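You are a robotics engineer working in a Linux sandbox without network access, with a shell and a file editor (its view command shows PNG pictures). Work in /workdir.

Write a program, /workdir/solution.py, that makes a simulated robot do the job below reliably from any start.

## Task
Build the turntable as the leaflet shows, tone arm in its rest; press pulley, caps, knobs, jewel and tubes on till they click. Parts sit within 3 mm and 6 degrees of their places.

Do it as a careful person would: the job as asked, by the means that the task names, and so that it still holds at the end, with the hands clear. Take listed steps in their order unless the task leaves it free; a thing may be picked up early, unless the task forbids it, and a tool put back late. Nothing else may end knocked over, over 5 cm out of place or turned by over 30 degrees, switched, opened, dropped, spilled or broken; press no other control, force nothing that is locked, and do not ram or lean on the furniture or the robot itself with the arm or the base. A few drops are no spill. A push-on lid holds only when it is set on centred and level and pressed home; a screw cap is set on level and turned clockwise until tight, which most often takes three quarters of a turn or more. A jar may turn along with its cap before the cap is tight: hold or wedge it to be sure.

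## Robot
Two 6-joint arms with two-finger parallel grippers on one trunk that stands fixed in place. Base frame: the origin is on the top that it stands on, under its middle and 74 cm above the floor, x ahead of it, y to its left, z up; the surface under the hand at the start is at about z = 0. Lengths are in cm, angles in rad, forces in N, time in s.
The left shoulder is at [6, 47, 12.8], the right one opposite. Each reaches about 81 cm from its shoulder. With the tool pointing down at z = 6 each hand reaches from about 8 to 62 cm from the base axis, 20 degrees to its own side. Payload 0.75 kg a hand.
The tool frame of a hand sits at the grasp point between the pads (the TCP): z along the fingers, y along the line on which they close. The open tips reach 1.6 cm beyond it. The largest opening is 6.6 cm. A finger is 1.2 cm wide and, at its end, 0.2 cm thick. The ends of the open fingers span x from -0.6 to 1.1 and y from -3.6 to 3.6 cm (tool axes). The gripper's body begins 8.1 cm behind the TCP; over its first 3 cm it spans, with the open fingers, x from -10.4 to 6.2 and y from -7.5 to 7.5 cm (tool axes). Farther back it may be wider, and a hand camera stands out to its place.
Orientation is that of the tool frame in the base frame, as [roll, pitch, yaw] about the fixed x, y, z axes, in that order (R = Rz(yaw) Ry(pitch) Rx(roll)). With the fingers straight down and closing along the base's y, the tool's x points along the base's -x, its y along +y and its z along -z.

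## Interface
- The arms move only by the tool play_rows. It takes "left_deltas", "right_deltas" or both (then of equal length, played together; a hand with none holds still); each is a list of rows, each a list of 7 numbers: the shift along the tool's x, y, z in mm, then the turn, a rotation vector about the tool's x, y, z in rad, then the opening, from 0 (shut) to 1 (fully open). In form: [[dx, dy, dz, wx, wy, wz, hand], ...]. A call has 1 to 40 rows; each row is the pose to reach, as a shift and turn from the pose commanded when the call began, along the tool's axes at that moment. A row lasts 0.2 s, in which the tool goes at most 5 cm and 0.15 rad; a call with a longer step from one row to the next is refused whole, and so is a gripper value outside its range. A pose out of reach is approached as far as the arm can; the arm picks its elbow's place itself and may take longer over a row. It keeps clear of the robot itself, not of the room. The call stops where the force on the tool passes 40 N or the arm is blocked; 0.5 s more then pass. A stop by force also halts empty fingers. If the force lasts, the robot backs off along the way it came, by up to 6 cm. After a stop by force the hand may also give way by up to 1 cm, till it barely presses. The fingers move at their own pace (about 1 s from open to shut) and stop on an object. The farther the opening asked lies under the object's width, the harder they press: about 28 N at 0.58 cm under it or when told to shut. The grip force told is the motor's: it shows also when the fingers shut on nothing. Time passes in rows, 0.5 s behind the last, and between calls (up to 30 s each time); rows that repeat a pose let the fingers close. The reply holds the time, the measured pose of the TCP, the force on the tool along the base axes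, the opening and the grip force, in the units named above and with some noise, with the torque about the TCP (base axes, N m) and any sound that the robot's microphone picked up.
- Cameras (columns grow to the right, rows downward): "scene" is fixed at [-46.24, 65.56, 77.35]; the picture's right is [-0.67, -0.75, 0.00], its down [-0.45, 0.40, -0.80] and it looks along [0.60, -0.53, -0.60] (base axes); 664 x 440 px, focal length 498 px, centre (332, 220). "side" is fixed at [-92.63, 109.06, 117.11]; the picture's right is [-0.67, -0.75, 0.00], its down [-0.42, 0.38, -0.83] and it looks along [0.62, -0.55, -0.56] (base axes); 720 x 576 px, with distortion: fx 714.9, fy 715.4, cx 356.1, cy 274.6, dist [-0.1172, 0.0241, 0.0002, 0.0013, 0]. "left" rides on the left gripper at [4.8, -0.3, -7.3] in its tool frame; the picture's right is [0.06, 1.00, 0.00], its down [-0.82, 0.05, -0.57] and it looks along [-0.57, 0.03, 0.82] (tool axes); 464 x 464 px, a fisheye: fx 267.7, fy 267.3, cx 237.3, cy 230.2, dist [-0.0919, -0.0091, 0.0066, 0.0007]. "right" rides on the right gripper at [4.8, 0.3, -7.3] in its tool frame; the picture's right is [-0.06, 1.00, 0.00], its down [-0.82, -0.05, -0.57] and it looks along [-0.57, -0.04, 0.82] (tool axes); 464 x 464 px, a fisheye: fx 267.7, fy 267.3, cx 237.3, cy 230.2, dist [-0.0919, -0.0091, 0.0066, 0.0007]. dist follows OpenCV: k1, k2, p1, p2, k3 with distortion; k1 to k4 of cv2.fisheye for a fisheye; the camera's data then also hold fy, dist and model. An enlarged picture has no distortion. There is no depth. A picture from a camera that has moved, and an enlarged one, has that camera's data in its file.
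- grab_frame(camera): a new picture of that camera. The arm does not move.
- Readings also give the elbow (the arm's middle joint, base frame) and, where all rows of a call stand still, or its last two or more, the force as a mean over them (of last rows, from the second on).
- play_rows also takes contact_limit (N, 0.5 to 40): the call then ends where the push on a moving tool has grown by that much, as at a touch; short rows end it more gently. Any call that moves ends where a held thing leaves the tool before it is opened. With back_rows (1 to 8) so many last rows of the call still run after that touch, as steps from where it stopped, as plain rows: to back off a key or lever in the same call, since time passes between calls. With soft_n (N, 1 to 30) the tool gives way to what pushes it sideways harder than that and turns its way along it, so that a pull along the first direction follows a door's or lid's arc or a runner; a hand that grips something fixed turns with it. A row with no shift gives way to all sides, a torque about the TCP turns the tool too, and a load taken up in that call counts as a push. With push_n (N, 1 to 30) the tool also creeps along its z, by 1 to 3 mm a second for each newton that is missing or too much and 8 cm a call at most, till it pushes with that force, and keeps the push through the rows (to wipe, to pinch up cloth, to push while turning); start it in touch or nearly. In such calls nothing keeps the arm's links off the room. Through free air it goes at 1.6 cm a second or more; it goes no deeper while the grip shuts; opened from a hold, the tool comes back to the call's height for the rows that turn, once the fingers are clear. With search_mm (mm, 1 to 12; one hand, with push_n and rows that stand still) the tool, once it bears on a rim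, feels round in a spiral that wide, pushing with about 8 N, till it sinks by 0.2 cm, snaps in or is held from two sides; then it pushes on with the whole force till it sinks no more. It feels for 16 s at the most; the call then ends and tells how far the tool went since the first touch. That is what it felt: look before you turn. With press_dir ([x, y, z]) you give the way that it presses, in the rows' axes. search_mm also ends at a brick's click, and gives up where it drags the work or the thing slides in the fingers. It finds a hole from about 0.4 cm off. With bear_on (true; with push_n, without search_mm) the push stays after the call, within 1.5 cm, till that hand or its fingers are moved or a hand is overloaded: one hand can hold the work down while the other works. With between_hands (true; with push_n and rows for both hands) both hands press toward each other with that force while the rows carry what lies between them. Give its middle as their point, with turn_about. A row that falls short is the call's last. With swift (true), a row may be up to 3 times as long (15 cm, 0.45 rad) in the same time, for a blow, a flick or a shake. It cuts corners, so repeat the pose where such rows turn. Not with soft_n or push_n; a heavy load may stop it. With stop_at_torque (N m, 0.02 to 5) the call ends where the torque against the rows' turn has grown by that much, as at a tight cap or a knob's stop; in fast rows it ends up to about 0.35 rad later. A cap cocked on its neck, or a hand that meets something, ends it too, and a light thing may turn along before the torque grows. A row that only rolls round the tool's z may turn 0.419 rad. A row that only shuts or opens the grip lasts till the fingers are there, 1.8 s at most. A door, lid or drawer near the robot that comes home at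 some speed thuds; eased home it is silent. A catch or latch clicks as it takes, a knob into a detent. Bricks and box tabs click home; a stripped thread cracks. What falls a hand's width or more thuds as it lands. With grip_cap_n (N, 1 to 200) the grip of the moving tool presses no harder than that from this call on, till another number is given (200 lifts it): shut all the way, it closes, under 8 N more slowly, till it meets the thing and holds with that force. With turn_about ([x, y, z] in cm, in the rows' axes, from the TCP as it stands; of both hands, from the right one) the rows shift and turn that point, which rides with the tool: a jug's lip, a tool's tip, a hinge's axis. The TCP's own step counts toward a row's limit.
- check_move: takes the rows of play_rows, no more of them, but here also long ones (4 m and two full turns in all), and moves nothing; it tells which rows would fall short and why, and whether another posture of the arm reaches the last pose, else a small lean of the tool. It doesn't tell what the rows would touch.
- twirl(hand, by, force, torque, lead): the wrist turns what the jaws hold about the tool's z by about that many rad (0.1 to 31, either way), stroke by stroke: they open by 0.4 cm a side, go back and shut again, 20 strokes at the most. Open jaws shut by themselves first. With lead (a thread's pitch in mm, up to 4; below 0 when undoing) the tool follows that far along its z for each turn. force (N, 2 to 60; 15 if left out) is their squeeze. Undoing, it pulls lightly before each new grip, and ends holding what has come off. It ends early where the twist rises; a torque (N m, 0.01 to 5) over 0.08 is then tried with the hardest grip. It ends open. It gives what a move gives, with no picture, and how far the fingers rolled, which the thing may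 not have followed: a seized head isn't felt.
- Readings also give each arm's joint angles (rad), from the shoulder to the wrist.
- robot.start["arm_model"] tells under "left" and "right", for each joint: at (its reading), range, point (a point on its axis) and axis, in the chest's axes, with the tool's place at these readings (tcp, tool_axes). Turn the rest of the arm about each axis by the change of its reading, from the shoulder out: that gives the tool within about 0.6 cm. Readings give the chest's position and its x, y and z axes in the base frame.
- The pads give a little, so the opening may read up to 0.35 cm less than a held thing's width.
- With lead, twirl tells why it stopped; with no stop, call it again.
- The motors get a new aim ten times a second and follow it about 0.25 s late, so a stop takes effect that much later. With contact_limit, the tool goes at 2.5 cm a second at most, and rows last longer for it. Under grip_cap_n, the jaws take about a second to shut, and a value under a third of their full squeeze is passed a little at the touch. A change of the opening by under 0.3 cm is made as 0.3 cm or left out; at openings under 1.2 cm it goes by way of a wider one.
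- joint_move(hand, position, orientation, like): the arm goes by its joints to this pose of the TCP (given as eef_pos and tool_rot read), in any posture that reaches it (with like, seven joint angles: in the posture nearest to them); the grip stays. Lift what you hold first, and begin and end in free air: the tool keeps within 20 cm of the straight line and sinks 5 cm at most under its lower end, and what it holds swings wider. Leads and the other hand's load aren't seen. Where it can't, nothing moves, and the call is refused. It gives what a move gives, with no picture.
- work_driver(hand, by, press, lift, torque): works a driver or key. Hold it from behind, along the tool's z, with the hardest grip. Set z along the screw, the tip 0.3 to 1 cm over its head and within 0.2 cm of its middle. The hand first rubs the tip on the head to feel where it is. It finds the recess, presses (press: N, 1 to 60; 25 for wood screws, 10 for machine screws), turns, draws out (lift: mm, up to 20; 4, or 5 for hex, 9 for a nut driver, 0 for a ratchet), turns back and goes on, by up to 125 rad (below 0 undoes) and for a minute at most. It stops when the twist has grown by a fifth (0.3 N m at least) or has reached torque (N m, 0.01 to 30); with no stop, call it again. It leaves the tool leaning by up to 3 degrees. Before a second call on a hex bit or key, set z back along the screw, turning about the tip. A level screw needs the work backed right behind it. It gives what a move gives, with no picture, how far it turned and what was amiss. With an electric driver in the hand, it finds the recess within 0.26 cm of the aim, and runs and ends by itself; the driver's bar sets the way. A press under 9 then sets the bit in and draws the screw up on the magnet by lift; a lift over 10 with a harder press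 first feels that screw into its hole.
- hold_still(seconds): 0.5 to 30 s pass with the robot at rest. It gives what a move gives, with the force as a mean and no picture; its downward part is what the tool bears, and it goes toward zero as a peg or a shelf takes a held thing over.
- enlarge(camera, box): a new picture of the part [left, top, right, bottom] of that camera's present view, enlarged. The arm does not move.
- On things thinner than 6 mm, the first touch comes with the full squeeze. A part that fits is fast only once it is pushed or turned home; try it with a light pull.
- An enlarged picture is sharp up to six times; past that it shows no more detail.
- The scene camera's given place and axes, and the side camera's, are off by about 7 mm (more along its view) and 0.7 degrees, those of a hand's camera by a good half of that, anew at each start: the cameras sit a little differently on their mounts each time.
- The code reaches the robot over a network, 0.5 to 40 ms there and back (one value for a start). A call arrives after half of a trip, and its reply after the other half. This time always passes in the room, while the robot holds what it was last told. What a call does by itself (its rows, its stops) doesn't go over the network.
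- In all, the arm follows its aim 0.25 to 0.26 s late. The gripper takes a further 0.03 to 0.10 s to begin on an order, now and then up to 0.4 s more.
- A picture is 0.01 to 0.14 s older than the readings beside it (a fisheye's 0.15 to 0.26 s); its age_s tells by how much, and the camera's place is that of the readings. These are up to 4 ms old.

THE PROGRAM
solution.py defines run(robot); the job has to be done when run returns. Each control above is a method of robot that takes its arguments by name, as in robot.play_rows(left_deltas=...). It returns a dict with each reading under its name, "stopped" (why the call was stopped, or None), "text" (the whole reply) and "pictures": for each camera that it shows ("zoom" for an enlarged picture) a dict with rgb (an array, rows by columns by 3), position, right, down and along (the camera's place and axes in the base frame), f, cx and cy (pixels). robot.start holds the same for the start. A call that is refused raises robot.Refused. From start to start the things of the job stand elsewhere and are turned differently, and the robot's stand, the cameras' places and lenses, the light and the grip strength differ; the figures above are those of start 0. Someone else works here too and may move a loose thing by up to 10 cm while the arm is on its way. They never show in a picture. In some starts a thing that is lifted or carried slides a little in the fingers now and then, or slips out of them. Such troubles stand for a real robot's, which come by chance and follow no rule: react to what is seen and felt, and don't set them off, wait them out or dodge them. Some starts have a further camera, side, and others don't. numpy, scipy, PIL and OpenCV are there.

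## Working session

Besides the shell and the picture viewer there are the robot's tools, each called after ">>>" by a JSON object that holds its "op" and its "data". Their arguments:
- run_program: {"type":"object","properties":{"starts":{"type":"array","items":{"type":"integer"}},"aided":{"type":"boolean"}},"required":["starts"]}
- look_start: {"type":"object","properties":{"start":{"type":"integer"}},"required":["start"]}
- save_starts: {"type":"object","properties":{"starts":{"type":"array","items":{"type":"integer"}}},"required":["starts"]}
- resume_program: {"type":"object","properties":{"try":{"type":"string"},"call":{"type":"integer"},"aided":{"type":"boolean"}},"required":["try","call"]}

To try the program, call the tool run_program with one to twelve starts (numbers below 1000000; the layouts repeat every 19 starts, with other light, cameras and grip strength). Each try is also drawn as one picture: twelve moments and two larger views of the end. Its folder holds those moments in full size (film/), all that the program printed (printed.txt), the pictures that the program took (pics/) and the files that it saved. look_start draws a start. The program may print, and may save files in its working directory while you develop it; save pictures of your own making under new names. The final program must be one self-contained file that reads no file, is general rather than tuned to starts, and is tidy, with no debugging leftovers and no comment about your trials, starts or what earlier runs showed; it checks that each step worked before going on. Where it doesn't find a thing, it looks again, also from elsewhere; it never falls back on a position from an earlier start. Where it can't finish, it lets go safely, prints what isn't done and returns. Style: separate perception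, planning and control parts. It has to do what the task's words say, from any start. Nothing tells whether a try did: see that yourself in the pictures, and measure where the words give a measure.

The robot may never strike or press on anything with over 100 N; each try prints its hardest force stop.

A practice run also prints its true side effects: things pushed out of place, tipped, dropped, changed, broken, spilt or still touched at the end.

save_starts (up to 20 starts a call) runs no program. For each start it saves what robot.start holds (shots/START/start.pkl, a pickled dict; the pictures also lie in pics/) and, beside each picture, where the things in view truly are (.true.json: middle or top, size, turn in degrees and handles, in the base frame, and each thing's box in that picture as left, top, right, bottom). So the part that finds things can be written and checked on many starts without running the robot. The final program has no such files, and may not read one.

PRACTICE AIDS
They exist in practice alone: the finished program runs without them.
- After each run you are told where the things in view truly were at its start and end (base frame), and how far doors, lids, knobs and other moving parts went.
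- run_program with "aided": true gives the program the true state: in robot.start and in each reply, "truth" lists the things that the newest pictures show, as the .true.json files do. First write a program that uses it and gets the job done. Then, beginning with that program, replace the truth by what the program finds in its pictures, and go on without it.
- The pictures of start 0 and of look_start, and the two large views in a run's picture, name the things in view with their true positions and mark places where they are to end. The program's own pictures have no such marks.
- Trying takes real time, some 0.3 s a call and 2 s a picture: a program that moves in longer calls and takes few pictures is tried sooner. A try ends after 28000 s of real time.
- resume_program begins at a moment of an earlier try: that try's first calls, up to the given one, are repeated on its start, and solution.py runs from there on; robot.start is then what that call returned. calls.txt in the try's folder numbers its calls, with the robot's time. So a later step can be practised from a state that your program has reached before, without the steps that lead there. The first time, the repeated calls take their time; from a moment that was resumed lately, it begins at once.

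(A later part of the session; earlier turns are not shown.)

```bash
cd /workdir; cat src/00_head.py src/15_kit.py; cat dev/inq.py
```

```text
import bisect
import collections
import copy
import functools
import itertools
import math
from dataclasses import dataclass, field

import cv2
import numpy as np
from scipy.optimize import least_squares, linear_sum_assignment
from scipy.spatial import ConvexHull
from scipy.spatial.transform import Rotation

# =============================================================================
# The kit: shapes of the plinth and the parts (cm), and the leaflet's steps
# =============================================================================

DECK_HEIGHT = 4.6     # the plinth's frame lies in the middle of its deck
DECK_CORNER = np.array([17.0, 11.0])


def pin(x, y, radius, foot, top):
    tip = max(radius - 0.12, radius * 2 / 3)
    return post(x, y, [(radius, foot), (radius, top - 0.22), (tip, top)], [(radius, foot), (tip, top)])


def socket(x, y, outer, inner, height):
    return post(x, y, [(outer, 0.0), (outer, height - 0.13)], [(outer, 0.0), (outer, height), (inner, height - 0.12)])


def knob_shaft(x, y):
    corners = [(x + 0.605 * math.sin(k * math.pi / 3), y + 0.605 * math.cos(k * math.pi / 3), z)
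               for k in range(6) for z in (0.0, 0.21)]
    return [Block(corners), pin(x, y, 0.3, 0.21, 1.2)]


WELL, IDLER_PIN, SPINDLE = (-12.82, 0.5), (-11.14, 2.45), (-7.0, 0.5)
LAMP, CAPACITOR_RING, PILLAR_PIN, REST_PEG = (1.8, -9.0), (1.2, 8.8), (6.2, 5.5), (6.2, -3.5)
KNOB_SHAFTS = [(-14.9, -8.3), (13.8, -3.8), (13.8, -8.2)]
TUBE_SOCKETS = [(13.8, 8.5), (13.8, 4.6), (13.8, 0.7)]

PLINTH = [box((-17.0, 17.0), (-11.0, 11.0), (-3.72, 0.0)),
          post(*WELL, [(1.97, -0.1), (1.97, 0.02)], [(1.97, 0.025)]),
          post(*IDLER_PIN, [(0.5, 0.0), (0.5, 1.4)]), pin(*IDLER_PIN, 0.3, 1.4, 3.0),
          pin(*SPINDLE, 0.36, 0.0, 6.32),
          post(*LAMP, [(0.9, 0.0), (0.9, 0.23)], [(0.9, 0.23)]), pin(*LAMP, 0.4, 0.23, 1.03),
          socket(*CAPACITOR_RING, 1.325, 1.037, 1.0), pin(*PILLAR_PIN, 0.4, 0.0, 2.2),
          Block([(REST_PEG[0] + i * x, REST_PEG[1] + j * y, z) for i in (-1, 1) for j in (-1, 1)
                 for x, y, z in ((0.3, 0.6, 0.0), (0.3, 0.6, 1.41), (0.176, 0.475, 1.62))]),
          *[solid for shaft in KNOB_SHAFTS for solid in knob_shaft(*shaft)],
          *[socket(*place, 1.428, 1.14, 0.7) for place in TUBE_SOCKETS]]


def wheel(radius, height, bore, *marks, chamfer=0.06):
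    side = [(radius, chamfer), (radius, height - chamfer), (radius - chamfer, height)]
    return [Lathe([(radius - chamfer, 0.0), *side], side + [(r, z) for r in (bore, *marks) for z in (0.0, height)])]


def cap(radius, shoulder, crown, height, bore, *marks):
    profile = [(radius, 0.0), (radius, shoulder), (crown, height)]
    return [Lathe(profile, profile + [(bore, 0.0)] + [(r, height) for r in marks])]


# Hues against that of the green table (see `hue`): the usual one, and its spread.
PAINTS = {"table": ((0.0, 0.0, -0.1), (0.05, 0.05, 0.35)), "wood": ((0.75, -0.12, -0.3), (0.17, 0.13, 0.35)),
          "black": ((0.16, 0.21, -0.8), (0.06, 0.07, 0.32)), "steel": ((0.15, 0.21, 0.2), (0.05, 0.05, 0.33)),
          "cream": ((0.19, 0.08, 0.25), (0.06, 0.07, 0.4)), "glass": ((0.1, 0.13, -0.38), (0.06, 0.08, 0.28)),
          "brass": ((0.41, -0.8, -0.4), (0.11, 0.28, 0.45)), "brown": ((0.37, 0.01, -0.8), (0.11, 0.08, 0.3)),
          "orange": ((0.62, -0.38, -0.25), (0.13, 0.18, 0.4)), "red": ((1.15, 0.07, -0.48), (0.16, 0.11, 0.32)),
          "green": ((-0.83, -0.48, -0.48), (0.18, 0.12, 0.3)), "blue": ((-0.2, 0.53, -0.15), (0.12, 0.12, 0.35)),
          "hole": ((0.2, 0.0, -1.3), (0.8, 0.6, 0.3))}


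def band(colour, radius, height):
    """A circle of points where a part has this colour."""
    return colour, sample_circle(radius + 0.005, height + 0.005, 0.35)[0]


def stripe(colour, start, end):
    return colour, sample_line(np.array(start), np.array(end), 0.25)[0]


def faces(colour, radius, height):
    """Such circles on the top and on the underside."""
    return [band(colour, radius, height), band(colour, radius, -0.01)]


def underside(colour, radius):
    """Such a circle on a cap's underside, and its dark bore."""
    return [band(colour, radius, -0.01), band("hole", 0.12, -0.01)]


UPRIGHT, LYING, UPSIDE_DOWN = np.eye(3), rot_y(math.pi / 2), rot_y(math.pi)
CAP_RESTS = (UPRIGHT, LYING, rot_y(0.75 * math.pi), UPSIDE_DOWN)


@dataclass(frozen=True, eq=False)
class Hold:
    """A place where the fingers can take a part."""
    width: float            # between the fingers
    height: float           # of the fingertips' ends above the part's foot
    spin: int = 0           # the way round the part (degrees)
    frame: np.ndarray = None      # that stands in for the part's own, if the hold is good for carrying only
    risk: float = 0.0       # what it costs to plan with this hold
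    endwise: bool = False
    slope: float = 0.28     # the most that the line between the fingers may rise along its length


def by_its_ends(length, radius, skews=(0,)):
    """The holds on the two ends of a round part that lies. Those askew are set off towards its top, which is round."""
    lying = pose((0.0, radius, length / 2), turn_between([0.0, 1.0, 0.0], UP))
    return [Hold(length, max(radius - 0.5, 0.25), flip + skew, lying @ pose((skew / 75, 0.0, 0.0)), 2.3 if skew else 1.5, True)
            for flip in (0, 180) for skew in skews]


def by_its_rod(roll, depth, slope):
    """The holds on the tone arm's rod, rolled about it by so many degrees, with the tips so far past its axis."""
    frame = pose((0.0, -4.5, 1.3), rot_y(math.radians(roll))) @ pose(-1.3 * UP)
    return [Hold(0.66, 1.3 - depth, spin, frame, 0.6, slope=slope) for spin in (90, -90)]


@dataclass(eq=False)
class Kind:
    """A kind of part. Its frame lies at its foot, z up along the axis by which it is fitted."""
    name: str
    solids: list
    paint: list
    holds: list
    turns: int = 0      # 0 if it is round, else how many ways round look the same
    rests: tuple = (UPRIGHT, LYING)     # the ways up in which it can rest, but for those that look the same
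    reversible: bool = False    # it is the same either way up
    polished: bool = False      # its side mirrors the table, and looks like steel only where it faces up

    def __post_init__(self):
        self.points = np.concatenate([solid.surface(0.3) for solid in self.solids])
        self.centre = (self.points.min(0) + self.points.max(0)) / 2
        self.extent = np.linalg.norm(self.points - self.centre, axis=1).max()
        self.height = self.points[:, 2].max()
        if not self.turns and self.extent < 5.0:
            self.holds = self.holds + by_its_ends(self.height, self.points[:, 0].max())

    @property
    def leanings(self):
        """Some of the ways up in which it can be propped on something."""
        slants = (0.16, 0.4) if self.extent > 5.0 else (0.4,)
        if self.turns:
            return [rot(sign * slant * axis) @ rest
                    for rest in self.rests for axis in np.eye(3)[:2] for sign in (1, -1) for slant in slants]
        slants += (0.78, 1.17) if self.reversible else (0.78, 1.17, 1.97, 2.36, 2.74)
        return [rot_y(slant) for slant in slants]

    @functools.cache
    def marks(self, lying):
        """Points of known colour, and their colours. A round part lies with its x axis down."""
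        paint = list(self.paint)
        if lying and self.polished:
            paint += [stripe("steel", *[rot_z(turn) @ [-r - 0.005, 0.0, z] for r, z in cone])
                      for solid in self.solids for cone in solid.cones if cone[1][1] > cone[0][1] + 0.3
                      for turn in (-0.5, 0.0, 0.5)]
        return np.concatenate([points for _, points in paint]), [colour for colour, points in paint for _ in points]


MOTOR = Kind("motor",
             [Lathe([(1.5, 0.0), (1.6, 0.1), (1.6, 3.3), (1.5, 3.4)], [(1.6, 0.1), (1.6, 3.3), (1.5, 3.4), (0.42, 3.42)]),
              pin(0, 0, 0.2, 3.4, 4.6)],
             [band("steel", 1.2, 3.4), band("steel", 0.7, 3.4), band("brass", 0.3, 3.42)], [Hold(3.2, 2.65)],
             polished=True)
PULLEY = Kind("motor pulley", cap(0.74, 1.05, 0.44, 1.35, 0.22),
              [band("brass", 0.25, 1.35), band("brass", 0.59, 1.2), band("brass", 0.74, 0.5), *underside("brass", 0.55)],
              [Hold(1.5, 0.35)], rests=CAP_RESTS)
IDLER = Kind("idler wheel", wheel(1.74, 0.9, 0.435, 1.2),
             faces("steel", 0.8, 0.9) + faces("black", 1.46, 0.9) + [band("black", 1.74, 0.45)],
             [Hold(3.48, 0.25)], reversible=True)
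BEARING = Kind("thrust bearing", wheel(1.1, 1.2, 0.495),
               faces("steel", 0.77, 1.2), [Hold(2.2, 0.35)], reversible=True, polished=True)
DRUM = Kind("drive drum", wheel(2.7, 2.5, 0.495, chamfer=0.1),
            faces("blue", 1.0, 2.5) + faces("blue", 2.2, 2.5) + [band("blue", 2.7, 1.2)],
            [Hold(5.4, 1.4)], reversible=True)
IDLER_CAP = Kind("idler cap", cap(0.7, 0.75, 0.4, 1.05, 0.32),
                 [band("red", 0.2, 1.05), band("red", 0.55, 0.9), band("red", 0.7, 0.4), *underside("red", 0.55)],
                 [Hold(1.4, 0.22)], rests=CAP_RESTS)
JEWEL = Kind("lamp jewel", cap(0.8, 1.1, 0.5, 1.4, 0.42),
             [band("green", 0.25, 1.4), band("green", 0.65, 1.25), band("green", 0.8, 0.5), *underside("green", 0.65)],
             [Hold(1.6, 0.35)], rests=CAP_RESTS)
KNOB = Kind("knob", cap(1.16, 1.42, 0.86, 1.72, 0.33, 0.7),
            [band("brass", 0.4, 1.75), band("cream", 1.0, 1.58), band("cream", 1.16, 0.9), *underside("cream", 0.8)],
            [Hold(2.3, 0.5)], rests=CAP_RESTS)
CAPACITOR = Kind("capacitor",
                 [Lathe([(0.9, 0.0), (1.0, 0.1), (1.0, 3.7), (0.9, 3.8)], [(1.0, 0.1), (0.9, 3.8), (0.7, 3.8)])],
                 [band("steel", 0.4, 3.8), band("orange", 0.82, 3.8), band("orange", 1.0, 3.0), band("orange", 1.0, 2.0),
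                  band("orange", 0.7, -0.01)],
                 [Hold(2.0, 2.0)], rests=(UPRIGHT, LYING, UPSIDE_DOWN))
TUBE = Kind("tube",
            [Lathe([(1.0, 0.0), (1.1, 0.15), (1.1, 1.6), (1.06, 1.6), (1.06, 4.26)], [(1.0, 0.0), (1.1, 1.6)]),
             Ball((0.0, 0.0, 4.26), 1.06)],
            [band("brown", 1.1, 0.5), band("brown", 1.1, 1.15), band("glass", 1.06, 2.4), band("glass", 1.06, 3.4)],
            [Hold(2.12, 2.3), *by_its_ends(5.32, 1.06, (22, -22))])
PLATTER = Kind("platter",
               [Lathe([(9.0, 0.0), (9.0, 2.4), (8.9, 2.5), (1.9, 2.5), (1.9, 3.72), (1.82, 3.8)],
                      [(9.0, 2.4), (8.73, 2.5), (1.9, 2.51), (1.9, 3.72), (0.495, 3.8)])],
               [band("cream", 1.2, 3.8), band("black", 3.5, 2.5), band("black", 8.0, 2.5)],
               [Hold(3.8, 2.8)], rests=(UPRIGHT,))
SPINDLE_CAP = Kind("spindle cap", cap(0.96, 1.05, 0.66, 1.35, 0.39),
                   [band("black", 0.35, 1.35), band("black", 0.8, 1.2), band("black", 0.96, 0.5), *underside("black", 0.7)],
                   [Hold(1.92, 0.35)], rests=CAP_RESTS)
REST = Kind("arm rest",
            [box((-0.94, 0.94), (-1.2, 1.2), (0.0, 2.05)), box((-0.8, 0.8), (-0.56, 0.56), (2.05, 4.8)),
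             *[Block([(side * x, y, z) for y in (-0.56, 0.56)
                      for x, z in ((0.5, 4.8), (0.8, 4.8), (0.8, 5.82), (0.5, 5.5))]) for side in (1, -1)]],
            [stripe("black", (x, y, 2.1), (x, y, 4.7)) for x, y in ((0.81, 0), (-0.81, 0), (0, 0.57), (0, -0.57))]
            + [stripe("black", (-0.6, y, z), (0.6, y, z)) for y, z in ((0.9, 2.06), (-0.9, 2.06), (0.0, 4.81))],
            [Hold(1.12, 3.0), Hold(1.6, 3.0, 90)], turns=2, rests=(UPRIGHT, LYING, LYING @ rot_z(math.pi / 2)))
PILLAR = Kind("arm pillar",
              [Lathe([(1.3, 0.0), (1.3, 2.4), (0.9, 3.0), (0.9, 3.98)], [(0.45, 0.0), (1.3, 0.05), (1.3, 2.4), (0.9, 3.98)]),
               pin(0, 0, 0.35, 3.98, 5.78)],
              [band("steel", 0.63, 3.98), band("steel", 0.08, 5.78)], [Hold(2.6, 1.3)], polished=True)
TONE_ARM = Kind("tone arm",
                [Lathe([(1.07, 0.0), (1.07, 2.0)], [(1.07, 0.02), (1.07, 2.0), (0.48, 2.0)]),
                 box((-0.5, 0.5), (0.85, 4.3), (0.9, 1.6)), pin(0, 3.45, 0.3, 1.6, 3.05),
                 rod((0, -1.0, 1.3), (0, -12.1, 1.3), 0.33), box((-0.86, 0.86), (-15.25, -12.1), (1.0, 1.6)),
                 box((-0.72, 0.72), (-14.95, -12.8), (0.0, 1.0))],
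                [band("black", 0.78, 2.0), stripe("black", (0, 1.3, 1.61), (0, 2.8, 1.61)),
                 stripe("steel", (0, -2.0, 1.64), (0, -11.0, 1.64)), stripe("black", (0, -12.5, 1.61), (0, -15.0, 1.61)),
                 *[stripe("red", (x, -13.1, z), (x, -14.6, z)) for x, z in ((0.73, 0.45), (-0.73, 0.45), (0.0, -0.01))]],
                [Hold(2.14, 0.6, 90), Hold(2.14, 0.6, -90), *by_its_rod(0, 0.55, 0.28),
                 *[hold for roll in (45, -45, 135, -135) for hold in by_its_rod(roll, 0.38, 0.75)]],
                turns=1, rests=(*[rot_y(math.radians(roll)) for roll in (0, 90, -90, 133, -133)], rot([0.077, 0, 0]) @ UPSIDE_DOWN))
COUNTERWEIGHT = Kind("counterweight", wheel(1.25, 1.3, 0.435),
                     faces("steel", 0.8, 1.3), [Hold(2.5, 0.4)], reversible=True, polished=True)


@dataclass(eq=False)
class Seat:
    """Where a part belongs, in the plinth's frame."""
    kind: Kind
    place: tuple
    height: float       # of the part's foot once it is home
    mouth: float        # of the part's foot when it first meets its pin or socket
    clicks: bool = False

    @property
    def pose(self):
        return pose((*self.place, self.height))

    @property
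    def solids(self):
        return moved(self.kind.solids, self.pose)


STEPS = [Seat(MOTOR, WELL, -2.4, 0.0),
         Seat(PULLEY, WELL, 1.25, 2.2, clicks=True),
         Seat(IDLER, IDLER_PIN, 1.4, 3.0), Seat(BEARING, SPINDLE, 0.0, 6.32),
         Seat(DRUM, SPINDLE, 1.2, 6.32), Seat(IDLER_CAP, IDLER_PIN, 2.35, 3.0, clicks=True),
         Seat(JEWEL, LAMP, 0.25, 1.03, clicks=True),
         *[Seat(KNOB, shaft, 0.25, 1.2, clicks=True) for shaft in KNOB_SHAFTS],
         Seat(CAPACITOR, CAPACITOR_RING, 0.0, 1.0),
         *[Seat(TUBE, place, 0.0, 0.7, clicks=True) for place in TUBE_SOCKETS],
         Seat(PLATTER, SPINDLE, 1.7, 4.3),
         Seat(SPINDLE_CAP, SPINDLE, 5.5, 6.32, clicks=True),
         Seat(REST, REST_PEG, 0.0, 1.62), Seat(PILLAR, PILLAR_PIN, 0.0, 2.2),
         Seat(TONE_ARM, PILLAR_PIN, 3.98, 5.78),
         Seat(COUNTERWEIGHT, (PILLAR_PIN[0], PILLAR_PIN[1] + 3.45), 5.45, 7.03)]
KINDS = list(dict.fromkeys(seat.kind for seat in STEPS))


# inq.py run:start:call[:kind] ... : repeats the inspection whose first zoom has that number; overlays -> /tmp/a.png
import sys; A=sys.argv[1:]; sys.argv=sys.argv[:1]
exec(open('/workdir/dev/rl.py').read()); import time; cv2.setNumThreads(1)
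ims=[]; Ls={}
def told(p): return f'{p.kind.name} t{np.degrees(np.arccos(p.pose[2,2].clip(-1,1))):.0f} h{np.degrees(np.arctan2(p.pose[1,2],p.pose[0,2])):.0f} {p.centre.round(1).tolist()}'
for a in A:
    r,s,n,*k=a.split(':'); r,s,n=int(r),int(s),int(n)
    if (r,s) not in Ls: Ls={(r,s):load_log(r,s)}
    Z=[l for l in Ls[r,s] if l['what']=='zoom' and n<=l['n']<n+14]; Z=[l for l in Z if np.allclose(l['point'],Z[0]['point'])]
    kind=min(KINDS,key=lambda k:abs(k.extent+2-Z[0]['radius'])); p=Z[0]['point']; level=0.0 if p[2]<4.6 else DECK_HEIGHT if p[2]<8.8 else 8.8
    R=min(kind.rests,key=lambda R:abs(apply(resting(kind,R,UP*level),kind.centre)[2]-p[2])); g=Part(kind,resting(kind,R,np.array([p[0],p[1],level])))
    I=Inquiry(mkworld(Z[0]['world']),g); t=time.time()
    for l in Z: I.add(mkclose(l)[0])
    v=I.verdict(); t1=time.time(); I.allow_for_props(); w=I.verdict()
    print(a,*[f'{told(x[0])} {x[1]:.2f} +{x[2]:.2f} |' if x[0] else '-' for x in(v,w)],w[0] and f'level {w[0].level:.1f}',f'{t1-t:.0f}s {time.time()-t1:.0f}s',flush=True)
    if w[0]:
        S=[S for q,S in I.guesses.items() if q.pose is w[0].pose][0]; print('     ',*[f'{told(x.part)[len(x.part.kind.name):]} e{x.edges:.2f} c{x.colours:.2f} g{x.ground:.2f}' for x in S])
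        ims+=([overlay(c,[x.part],230,x.part.kind.extent*1.3) for c,x in zip(I.closeups,S)]+[np.zeros((230,230,3),np.uint8)]*2)[:3]
if ims: sheet(ims,6,os.environ.get('OUT','/tmp/a.png'))
```

```bash
cd /workdir; cat src/55_moves.py
```

```text
# =============================================================================
# Planning: how to hold a part, and by which moves to bring it to its seat
# =============================================================================

CLEARANCE = 1.1     # by which the fingers are opened wider than a part
DOUBT = 0.7         # by which a part seen from afar may lie nearer to the plinth
SLIGHT_TILTS = (0, 12, -12, 20, -20, 30, -30, 40, -40)
STEEP_TILTS = tuple(sign * tilt for tilt in (35, 45, 50, 58, 75, 90, 105, 125, 135, 145, 165, 180) for sign in (1, -1))
SHUT = Hold(0.0, 0.0)


@dataclass(frozen=True)
class Grip:
    """A way of holding a part: the arm, the place on the part, and the hand's tilt from its axis (degrees)."""
    side: str
    hold: Hold
    tilt: int

    @property
    def opening(self):
        return min(self.hold.width + CLEARANCE, FULL_OPENING)

    def tool(self, kind):
        """The tool's pose in the part's frame."""
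        hold, tilt = self.hold, math.radians(self.tilt)
        overhang = 0.3 * abs(math.cos(tilt)) + 0.5 * abs(math.sin(tilt))
        height = max(hold.height + 0.3, min(hold.height, 0.2) + overhang)
        if abs(self.tilt) > 110:
            height = min(height, kind.height - 0.2 - overhang)
        tool = hand_down(UP * height, math.radians(hold.spin), tilt) @ pose(-PINCH)
        return tool if hold.frame is None else hold.frame @ tool


@dataclass(frozen=True)
class Poke(Grip):
    """The shut fingertips poised over a part's top, with their lower corner near its axis."""
    POISE = 0.7
    opening = 0.0

    def tool(self, kind):
        tip = np.array([TIP_X + np.clip(0.055 * self.tilt, -0.45, 0.45), 0.0, TIP_Z])
        return hand_down(UP * (kind.height + self.POISE), 0.0, math.radians(self.tilt)) @ pose(-tip)


@dataclass(order=True)
class Stance:
    """The tool's pose for a grip on a part that rests somewhere, and how awkward that is."""
    cost: float
    tool: np.ndarray = field(compare=False)
    gap: float = field(default=None, compare=False)      # measured only when needed; a small one adds to the cost
    confirmed: bool = field(default=False, compare=False)


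class Station:
    """A pose in which a part rests, to be taken from or brought to. `rise` is the straight way above it."""

    def __init__(self, part, rise, obstacles):
        self.kind, self.pose, self.rise, self.obstacles = part.kind, part.pose, rise, obstacles
        self._stances = {}

    def stances(self, grip):
        """The stances for a grip that have not been ruled out, the cheapest first."""
        if grip not in self._stances:
            self._stances[grip] = sorted(self.find_stances(grip))
        return self._stances[grip]

    def least_cost(self, grip):
        return min((stance.cost for stance in self.stances(grip)), default=math.inf)

    def stance(self, grip):
        """The best stance for this grip that has room, or None."""
        stances = self.stances(grip)
        while stances and stances[0].gap is None:
            first = stances.pop(0)
            first.gap = self.clearance(grip, first.tool)
            if first.gap > 0.2:
                first.cost += 1.5 * (1.0 - first.gap) ** 3
                bisect.insort(stances, first)
        return stances[0] if stances else None

    def confirm(self, grip, in_reach):
        """Strikes off the best stances for a grip till the robot allows one. Returns whether the first stands."""
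        first = self.stance(grip)
        while (stance := self.stance(grip)) and not stance.confirmed:
            stance.confirmed = in_reach(grip.side, stance.tool, grip.opening)
            if not stance.confirmed:
                self.stances(grip).pop(0)
        return first is not None and first.confirmed

    def find_stances(self, grip):
        count, held = self.kind.turns or 24, grip.tool(self.kind)
        for turn in np.arange(count) * 2 * math.pi / count:
            tool = self.pose @ pose(rotation=rot_z(turn)) @ held
            slope = abs(tool[2, 1]) / grip.hold.slope
            if slope < 1.0 and tool[2, 2] < -0.5 and within_limits(q := joints_for(grip.side, tool)):
                above = joints_for(grip.side, shifted(tool, UP * self.rise))
                if within_limits(above) and np.abs(q - above).max() < 1.0:
                    yield Stance(posture_cost(q) + 2 * math.acos(min(1.0, -tool[2, 2])) ** 2 + 0.8 * slope ** 2, tool)

    def clearance(self, grip, tool):
        """The least gap about the hand on its way down to this pose, up to 1 cm."""
        gap, hull = 1.0, bare_hull(grip.opening)
        for height in (0.0, 1.5, 3.5, 6.0, 9.0):
            if gap > 0.2:
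                q = joints_for(grip.side, raised(grip.side, tool, tool[2, 3] + height))
                gap = self.obstacles[grip.side].gap(q, hull, gap)
        return gap


def posture_cost(q):
    """Small for joints that are well within their limits, an elbow that is bent and a hand that is not rolled far."""
    margin = np.minimum(q - JOINT_LOW, JOINT_HIGH - q)
    return float(3 * (np.maximum(0.3 - margin, 0) ** 2).sum() + 6 * max(0.98 - q[2], 0.0) ** 2 + 0.02 * q[5] ** 2)


@dataclass
class Move:
    """One pick and place. `seat` is None if the part is only put down to be taken anew."""
    part: Part
    grip: Grip
    pick: np.ndarray      # the tool's poses
    place: np.ndarray
    seat: Seat
    cost: float           # of this move and those that must follow


Link = collections.namedtuple("Link", "cost grip start end")


class Planner:
    """Finds the cheapest chain of moves that brings a part to its seat, by way of free places if need be.

    `in_reach` tells whether the robot allows a tool pose; `failures` counts the vain attempts with each grip.
    """

    MOVE_COST = 1.0

    def __init__(self, world, part, in_reach, failures):
        self.world, self.part, self.kind = world, part, part.kind
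        self.in_reach, self.failures = in_reach, failures
        self.obstacles = {side: Obstacles(side, world, part) for side in SIDES}
        self.start = Station(part, 1.5, self.obstacles)
        self.levels = (0.0, DECK_HEIGHT)
        self.upright = part.pose[2, 2] > 0.7
        self.grips = [Grip(side, hold, tilt) for hold in self.kind.holds for tilt in self.tilts(hold) for side in SIDES]

    def tilts(self, hold):
        """The tilts of the hand that are worth trying with a hold."""
        if hold.endwise:
            return (-20, -30, -40, -50) if is_lying(self.part.pose) else ()
        if hold.slope > 0.5:
            return () if self.upright else (0, 20, -20)
        return SLIGHT_TILTS + (() if self.upright else STEEP_TILTS)

    def easiest(self, grips, surcharge):
        """The grip with the cheapest stance at the part that the robot allows, and its cost; or None and infinity."""
        def cost(grip):
            return self.start.least_cost(grip) + surcharge(grip)

        while (hope := cost(grip := min(grips, key=cost))) < math.inf:
            if self.start.stance(grip) and cost(grip) == hope and self.start.confirm(grip, self.in_reach):
                return grip, hope
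        return None, math.inf

    def cost_to_take(self):
        return self.easiest(self.grips, lambda grip: grip.hold.risk)[1]

    def best_poke(self):
        """The best way to press the part down from above, and the tool's pose poised for it; or None."""
        pokes = [Poke(side, SHUT, tilt) for tilt in SLIGHT_TILTS + (4, -4, 8, -8) for side in SIDES]
        poke = self.easiest(pokes, lambda poke: 0.25 * self.failures[poke])[0]
        return poke and (poke, self.start.stance(poke).tool)

    def move_aside(self, now, seat):
        """A move that can be made in the world `now`, and leaves the part where it can be taken in this one."""
        self.start = Station(self.part, 1.5, {side: Obstacles(side, now, self.part) for side in SIDES})
        self.levels = (0.0,)
        return self.first_move(seat, direct=False)

    def first_move(self, seat, direct=True):
        goal = Station(Part(self.kind, self.world.plinth @ seat.pose), seat.mouth - seat.height + 1.0, self.obstacles)
        while chain := self.cheapest_chain(self.start, goal, direct):
            if all(station.confirm(link.grip, self.in_reach) for link in chain for station in (link.start, link.end)):
                _, grip, start, end = chain[0]
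                return Move(self.part, grip, start.stance(grip).tool, end.stance(grip).tool,
                            seat if end is goal else None, sum(link.cost for link in chain))
        return None

    def cheapest_chain(self, start, goal, direct):
        best, least, visited = None, 30.0, set()
        queue = [(0.0, start, [])]
        while queue:
            queue.sort(key=lambda entry: entry[0])
            spent, here, chain = queue.pop(0)
            if (direct or chain) and (last := self.link(here, goal, least - spent, fitting=True)):
                best, least = chain + [last], spent + last.cost
            if least - spent > 2 * self.MOVE_COST + (0.0 if self.upright else 2.0):
                for stop in self.free_stations:
                    if stop not in visited and (step := self.link(here, stop, least - spent - self.MOVE_COST)):
                        visited.add(stop)
                        queue.append((spent + step.cost, stop, chain + [step]))
        return best

    def link(self, start, end, limit, fitting=False):
        """The cheapest single move between two stations that costs less than `limit`, or None."""
        best, hopes = None, []
        for grip in self.grips:
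            cost = self.MOVE_COST + grip.hold.risk + 0.3 * self.failures[grip]
            if fitting and self.kind is TUBE and grip.tilt < 0:     # the camera would see the glass end on
                cost += 0.6
            if not (fitting and grip.hold.frame is not None) and cost + start.least_cost(grip) < limit:
                hopes.append((cost + start.least_cost(grip) + end.least_cost(grip), cost, grip))
        for hope, cost, grip in sorted(hopes, key=lambda entry: entry[0]):
            if hope < limit and start.stance(grip) and end.stance(grip):
                cost += start.stance(grip).cost + end.stance(grip).cost
                if cost < limit:
                    limit, best = cost, Link(cost, grip, start, end)
        return best

    def free_stations(self):
        """Free places for the part, in each useful posture. A tube is not stood up, as its glass hardly shows then."""
        headings = [rot_z(k * math.pi / 3) for k in range(6)]
        rotations = headings if self.kind.turns else [UPRIGHT]
        if not self.upright:
            lying = [heading @ rest for rest in filter(is_lying, self.kind.rests) for heading in headings]
            rotations = lying if self.kind is TUBE else rotations + lying
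        return [Station(Part(self.kind, at), 1.5, self.obstacles)
                for at in free_poses(self.world, self.part, rotations, self.levels)]


def free_poses(world, part, rotations, levels):
    """For each rotation a few roomy poses of the part: handy for the one arm, for the other, or for both."""
    solids = world.things(part)[1:] + world.furniture() + BASE_PLATES
    grids = np.array([level_grid(((4.0, 60.0), (-56.0, 56.0)), 1.0, level) for level in levels])
    beyond_deck = world.beyond_deck(grids)
    room = np.where(grids[..., 2] > 1.0, 0.5 - beyond_deck, beyond_deck - 0.5)
    for solid, height in itertools.product(solids, (-0.1, 0.5, 2.0, 4.0)):
        room = np.minimum(room, solid.distance(grids + UP * height))
    away = np.array([np.linalg.norm((grids - SHOULDER[side])[..., :2], axis=-1) for side in SIDES])
    cramped = np.maximum(18.0 - np.linalg.norm(grids[..., :2], axis=-1), 0.0)
    for rotation in rotations:
        footprint = np.zeros((25, 25), np.uint8)
        footprint[tuple(np.round((part.kind.points - part.kind.centre) @ rotation[:2].T).astype(int).T + 12)] = 1
        spare = np.array([cv2.erode(layer, footprint, borderValue=0.0) for layer in room])
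        for awkward in (np.abs(away - 38).max(0), *np.abs(away - 38)):
            cost = np.where(spare > 1.8, 0.25 * np.maximum(awkward, 8) + 0.5 * cramped - np.minimum(spare, 6.0), np.inf)
            for _ in range(3):
                if np.isfinite(cost.min()):
                    place = grids[np.unravel_index(np.argmin(cost), cost.shape)]
                    cost[np.linalg.norm(grids - place, axis=-1) < 7] = np.inf
                    yield resting(part.kind, rotation, place)


def next_move(world, seat, in_reach, failures):
    """The next move towards filling a seat, or None. Parts that lie on the turntable, would be hemmed in later,
    or hem in the part that is due, are moved aside first."""
    def planner(part, at=world):
        return Planner(at, part, in_reach, failures)

    def first_aside(parts):
        for part in parts:
            later, its_seat = world.when_due(part.kind, False)
            if part.kind is not seat.kind and (move := planner(part, later).move_aside(world, its_seat)):
                return move
        return None

    def best_move(parts):
        moves = filter(None, (planner(part).first_move(seat) for part in parts if part.kind is seat.kind))
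        return min(moves, key=lambda move: move.cost, default=None)

    for part in world.loose:
        if part.level == 0.0 and not part.can_wait:
            later = world.when_due(part.kind, True)[0]
            later.plinth = shifted(world.plinth, DOUBT * world.outward(part.centre))
            cost = planner(part, later).cost_to_take()
            part.can_wait = cost < 0.85 or cost < planner(part).cost_to_take() + 0.5
    urgent = [part for part in world.loose if not part.can_wait]
    beside = (part for part in world.loose for due in world.loose
              if due.kind is seat.kind and math.dist(part.centre, due.centre) < part.kind.extent + 7.0)
    return first_aside(urgent) or best_move(urgent) or best_move(world.loose) or first_aside(beside)


class Approach:
    """The straight way down of a held part to the pose `at`, turned as little as can be from how it is held now."""

    def __init__(self, at, load, tool):
        now, turns = (tool @ load.pose)[:3, :3], load.kind.turns
        options = [at[:3, :3] @ rot_z(2 * math.pi * k / turns) for k in range(turns)]
        options = options or [turn_between(now[:, 2], at[:3, 2]) @ now]
        self.home = pose(at[:3, 3], max(options, key=lambda rotation: np.trace(rotation @ now.T)))
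        self.held = load.pose

    def tool(self, height):
        """The tool's pose with the part so high above its home."""
        return shifted(self.home, UP * height) @ inverse(self.held)

    def foot(self, tool):
        return (tool @ self.held)[:3, 3]

    def height(self, tool):
        return self.foot(tool)[2] - self.home[2, 3]
```

```bash
cd /workdir; cat src/60_control.py src/65_rig.py
```

```text
# =============================================================================
# Control: driving one arm
# =============================================================================

# How far (degrees) a joint's aim must lead it to move it forward or backward, and the same per N m of load.
LEAD_FORWARD = np.radians([[0.28, 0.08, -0.15, 0.14, 0.2, 0.37], [0.0, -0.055, 0.0, -0.9, -1.0, 0.0]])
LEAD_BACKWARD = np.radians([[-0.28, -0.31, -1.13, -0.14, -0.08, -0.37], [0.0, -0.18, 0.0, -0.9, -1.0, 0.0]])
JOINT_TOLERANCE = np.radians([0.05, 0.05, 0.07, 0.1, 0.1, 0.25])
TRIM_LIMIT = np.radians([0.4, 0.7, 0.7, 1.2, 0.8, 1.0])


class Trouble(Exception):
    """Something did not go as planned, and is worth another attempt."""


class Defeat(Exception):
    """The job cannot go on."""


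def bridged(side, start, end):
    """Joint angles from `start` (left out) to `end` in steps that a row can make."""
    step = difference(tool_pose(side, end), tool_pose(side, start))
    if np.linalg.norm(step[:3]) < 4.7 and np.linalg.norm(step[3:]) < 0.14:
        return [end]
    return bridged(side, start, (start + end) / 2) + bridged(side, (start + end) / 2, end)


def unwound(rows):
    """The rows with turns that grow on past half a turn, rather than flip over there."""
    for before, row in zip(rows, rows[1:]):
        turn = np.array(row[3:6])
        row[3:6] = min(turn, turn - 2 * math.pi * unit(turn), key=lambda way: math.dist(way, before[3:6])).tolist()
    return rows


class Arm:
    """Drives an arm by its joints, making up for their friction and sag. Poses given and returned are true ones."""

    def __init__(self, robot, side, model):
        self.robot, self.side, self.model = robot, side, model
        self.aim = None
        self.aim_known = False
        self.jaws = 1.0
        self.load = None         # the part that the fingers should hold, with its pose in the tool's frame
        self.load_width = 0.0
        self.clicked = False
        self.trim = np.zeros((2, 6))
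        self.note(robot.start)

    def note(self, reply):
        self.read = joints_for(self.side, read_pose(reply, self.side))
        self.opening = reply[f"{self.side}_opening"]
        self.force = np.linalg.norm(reply[f"{self.side}_contact_force"])
        self.clicked |= any(sound in reply["text"].partition("heard:")[2] for sound in ("snap", "click"))

    @property
    def joints(self):
        return self.model.true_joints(self.read)

    @property
    def pose(self):
        return tool_pose(self.side, self.joints)

    @property
    def holds(self):
        return self.load is not None and abs(self.opening + 0.1 - self.load_width) < 0.35

    def lead(self, q, forward):
        load = gravity_load(self.side, q)
        return np.where(forward, LEAD_FORWARD[0] + LEAD_FORWARD[1] * load + self.trim[0],
                        LEAD_BACKWARD[0] + LEAD_BACKWARD[1] * load + self.trim[1])

    def send(self, control, **arguments):
        try:
            reply = control(**arguments)
        except self.robot.Refused as refusal:
            raise Trouble(f"the {self.side} arm refused a move ({refusal})") from refusal
        self.note(reply)
        return reply

    def jump(self, q):
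        """Goes to these joint readings in the robot's own way, which also makes the arm's aim known."""
        T = tool_pose(self.side, q)
        flip = -1.0 if self.side == "left" else 1.0
        like = [flip * q[0], q[1], 0.0, q[2], flip * q[3], q[4], flip * q[5]]
        self.send(self.robot.joint_move, hand=self.side, position=T[:3, 3].tolist(), like=np.array(like).tolist(),
                  orientation=Rotation.from_matrix(T[:3, :3]).as_euler("xyz").tolist())
        self.aim, self.aim_known = q.copy(), True

    def rows_to(self, aims, jaws):
        back = inverse(tool_pose(self.side, self.aim))
        steps = [back @ tool_pose(self.side, aim) for aim in aims]
        return [(10 * step[:3, 3]).tolist() + rotvec(step[:3, :3]).tolist() + [jaws] for step in steps]

    def play(self, aims):
        aims = [q for a, b in zip([self.aim, *aims], aims) for q in bridged(self.side, a, b)]
        for first in range(0, len(aims), 40):
            batch = aims[first:first + 40]
            reply = self.send(self.robot.play_rows, **{f"{self.side}_deltas": self.rows_to(batch, self.jaws)})
            self.aim = batch[-1]
            stopped = reply["stopped"] or "as far as the arm can" in reply["text"]
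            if stopped:
                self.aim, self.aim_known = self.read.copy(), False
            if self.load and not self.holds:
                raise Trouble(f"the {self.side} hand does not hold the part")
            if stopped:
                raise Trouble(f"the {self.side} arm was stopped")

    def follow(self, path, rest=1, free=True):
        """Runs through true joint angles, a row each. In `free` air, what the joints miss trims their leads."""
        at, aim, aims = self.read, self.aim, []
        way = np.zeros(6, int)
        for q in map(self.model.read_joints, path):
            moves, forward = np.abs(q - at) > JOINT_TOLERANCE, q > at
            aim, at = np.where(moves, q + self.lead(q, forward), aim), np.where(moves, q, at)
            way = np.where(moves, np.where(forward, 1, -1), way)
            aims.append(aim)
        self.play(aims + [aim] * rest)
        if free and self.aim_known and self.read[2] > 0.75:
            miss = np.clip(at - self.read, -TRIM_LIMIT, TRIM_LIMIT)
            self.trim = np.clip(self.trim + 0.45 * miss * [way > 0, way < 0], -TRIM_LIMIT, TRIM_LIMIT)

    def reach(self, *poses, speed=2.0, **options):
        """Takes the tool through these poses in straight lines."""
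        poses = [self.pose, *poses]
        path = [self.joints] + [q for a, b in zip(poses, poses[1:]) for q in straight(self.side, a, b)]
        self.follow(paced(self.side, path, speed), **options)

    def settle(self, goal, aside, along):
        """Corrects the tool till it is near enough to the goal, sideways and in height."""
        for _ in range(4):
            miss = difference(goal, self.pose)
            if np.linalg.norm(miss[:2]) < aside and abs(miss[2]) < along and abs(miss[5]) < 0.012:
                break
            self.follow([joints_for(self.side, goal)])

    def press(self, tool, point, force, wiggle=0.0):
        """Pushes straight down at a point, with the tool drawn towards a pose. A side force may circle meanwhile."""
        q = self.model.read_joints(joints_for(self.side, tool))
        sinking = joints_for(self.side, shifted(tool, -0.5 * UP)) > joints_for(self.side, tool)
        pushes = [-force * UP]
        if wiggle:
            pushes += [rot_z(k * math.pi / 3) @ [wiggle, 0.0, -force] for k in range(7)] + pushes
        aims = [q + self.lead(q, sinking) + wind_up(self.side, self.joints, push, point) for push in pushes]
        self.play(self.ramp(aims[0]) + aims)

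    def relax(self):
        """Takes the load off the joints, leaving the tool where it is."""
        self.play(self.ramp(self.read + (self.lead(self.read, True) + self.lead(self.read, False)) / 2))

    def ramp(self, aim):
        return list(np.linspace(self.aim, aim, 2 + int(np.abs(aim - self.aim).max() / 0.03))[1:])

    def set_jaws(self, opening):
        self.jaws, self.load = opening / FULL_OPENING, None
        self.play([self.aim])

    def grasp(self, load, width):
        """Shuts the fingers and checks that they have met something of this width."""
        self.set_jaws(0.0)
        self.load, self.load_width = load, width
        self.play([self.aim])


class Rig:
    """Both arms with their cameras. One arm works at a time, while the other is parked."""

    def __init__(self, robot, world):
        self.robot, self.world = robot, world
        start = robot.start
        self.models = {side: ArmModel(side, inverse(read_pose(start, side)) @ camera_pose(start["pictures"][side]))
                       for side in SIDES}
        self.arms = {side: Arm(robot, side, self.models[side]) for side in SIDES}
        self.working = None
        self.answers = {}      # what the robot has said about reaching poses

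    def begin(self):
        for side in sorted(SIDES, key=lambda side: -abs(self.arms[side].pose[1, 3])):
            self.arms[side].jump(parking(side))

    def listen(self):
        for arm in self.arms.values():
            arm.clicked = False

    @property
    def clicked(self):
        """Whether there has been a click since the robot began to listen."""
        return any(arm.clicked for arm in self.arms.values())

    def obstacles(self, side, without=None):
        return Obstacles(side, self.world, without)

    def scenery(self, side, without=None):
        """The known solids that may stand in the way of this arm's camera."""
        return self.world.furniture() + BASE_PLATES + self.world.things(without) + other_arm(side)

    def use(self, side):
        """Parks any other arm that has been working, and returns this one."""
        if self.working not in (None, side):
            self.travel(self.working, parking(self.working))
        self.working = side
        return self.arms.get(side)

    def in_reach(self, side, tool, opening):
        """Whether the robot lets the tool go there; near its own body it is asked."""
        arm, q, hull = self.arms[side], joints_for(side, tool), bare_hull(opening)
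        if not within_limits(arm.model.read_joints(q), 0.04):
            return False
        if (q[2] < 2.72 and base_margin(side, apply(tool, hull.guarded)) > 2.5
                and nearest(MAST, apply(tool, hull.points), 2.0) >= 2.0):
            return True
        key = side, *np.round(q, 3), opening
        if key not in self.answers:
            self.use(None)
            descent = rising(side, tool, 16.0)[::-1]
            path = [*np.linspace(arm.joints, descent[0], 16)[1:], *descent[1:]]
            rows = unwound(arm.rows_to([arm.model.read_joints(q) for q in path], opening / FULL_OPENING))
            try:
                answer = self.robot.check_move(**{f"{side}_deltas": rows})["text"]
                self.answers[key] = "reaches the last pose" not in answer
            except self.robot.Refused:
                return base_margin(side, apply(tool, hull.guarded)) > 0.5
        return self.answers[key]

    def travel(self, side, goal):
        arm = self.use(side)
        if not arm.aim_known:
            arm.reach(raised(side, arm.pose, max(arm.pose[2, 3] + 3.0, 16.0)))
            arm.jump(arm.read)
        hull = Hull(max(arm.opening, arm.jaws * FULL_OPENING), arm.load.solids if arm.load else ())
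        path = route(self.obstacles(side), arm.joints, goal, hull)
        if path is None:
            raise Trouble(f"no clear way for the {side} arm")
        arm.follow(paced(side, path), rest=2)
        miss = np.linalg.norm(difference(arm.pose, tool_pose(side, goal))[:3])
        if miss > 4.0:
            arm.jump(arm.read)
            raise Trouble(f"the {side} arm has not come where it was sent")
        if miss > 0.8:
            arm.jump(arm.aim)
            arm.follow([goal], rest=2)

    def look(self, side):
        arm = self.arms[side]
        picture = Picture(self.robot.grab_frame(camera=side)["pictures"][side])
        return View(arm.model, arm.read, arm.opening, picture)

    def zoom(self, view, point, radius):
        """An enlarged picture of a ball about a point of the base frame. The arm must not have moved since the view."""
        local = apply(inverse(view.camera), point)
        size = view.picture.size[0]
        half = np.clip(1.1 * radius * view.picture.scale(local), size / 12, size / 2)
        middle = np.clip(view.picture.project(local), half, size - half)
        box = np.round([*(middle - half), *(middle + half)]).astype(int).tolist()
        return Picture(self.robot.enlarge(camera=view.side, box=box)["pictures"]["zoom"])
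```

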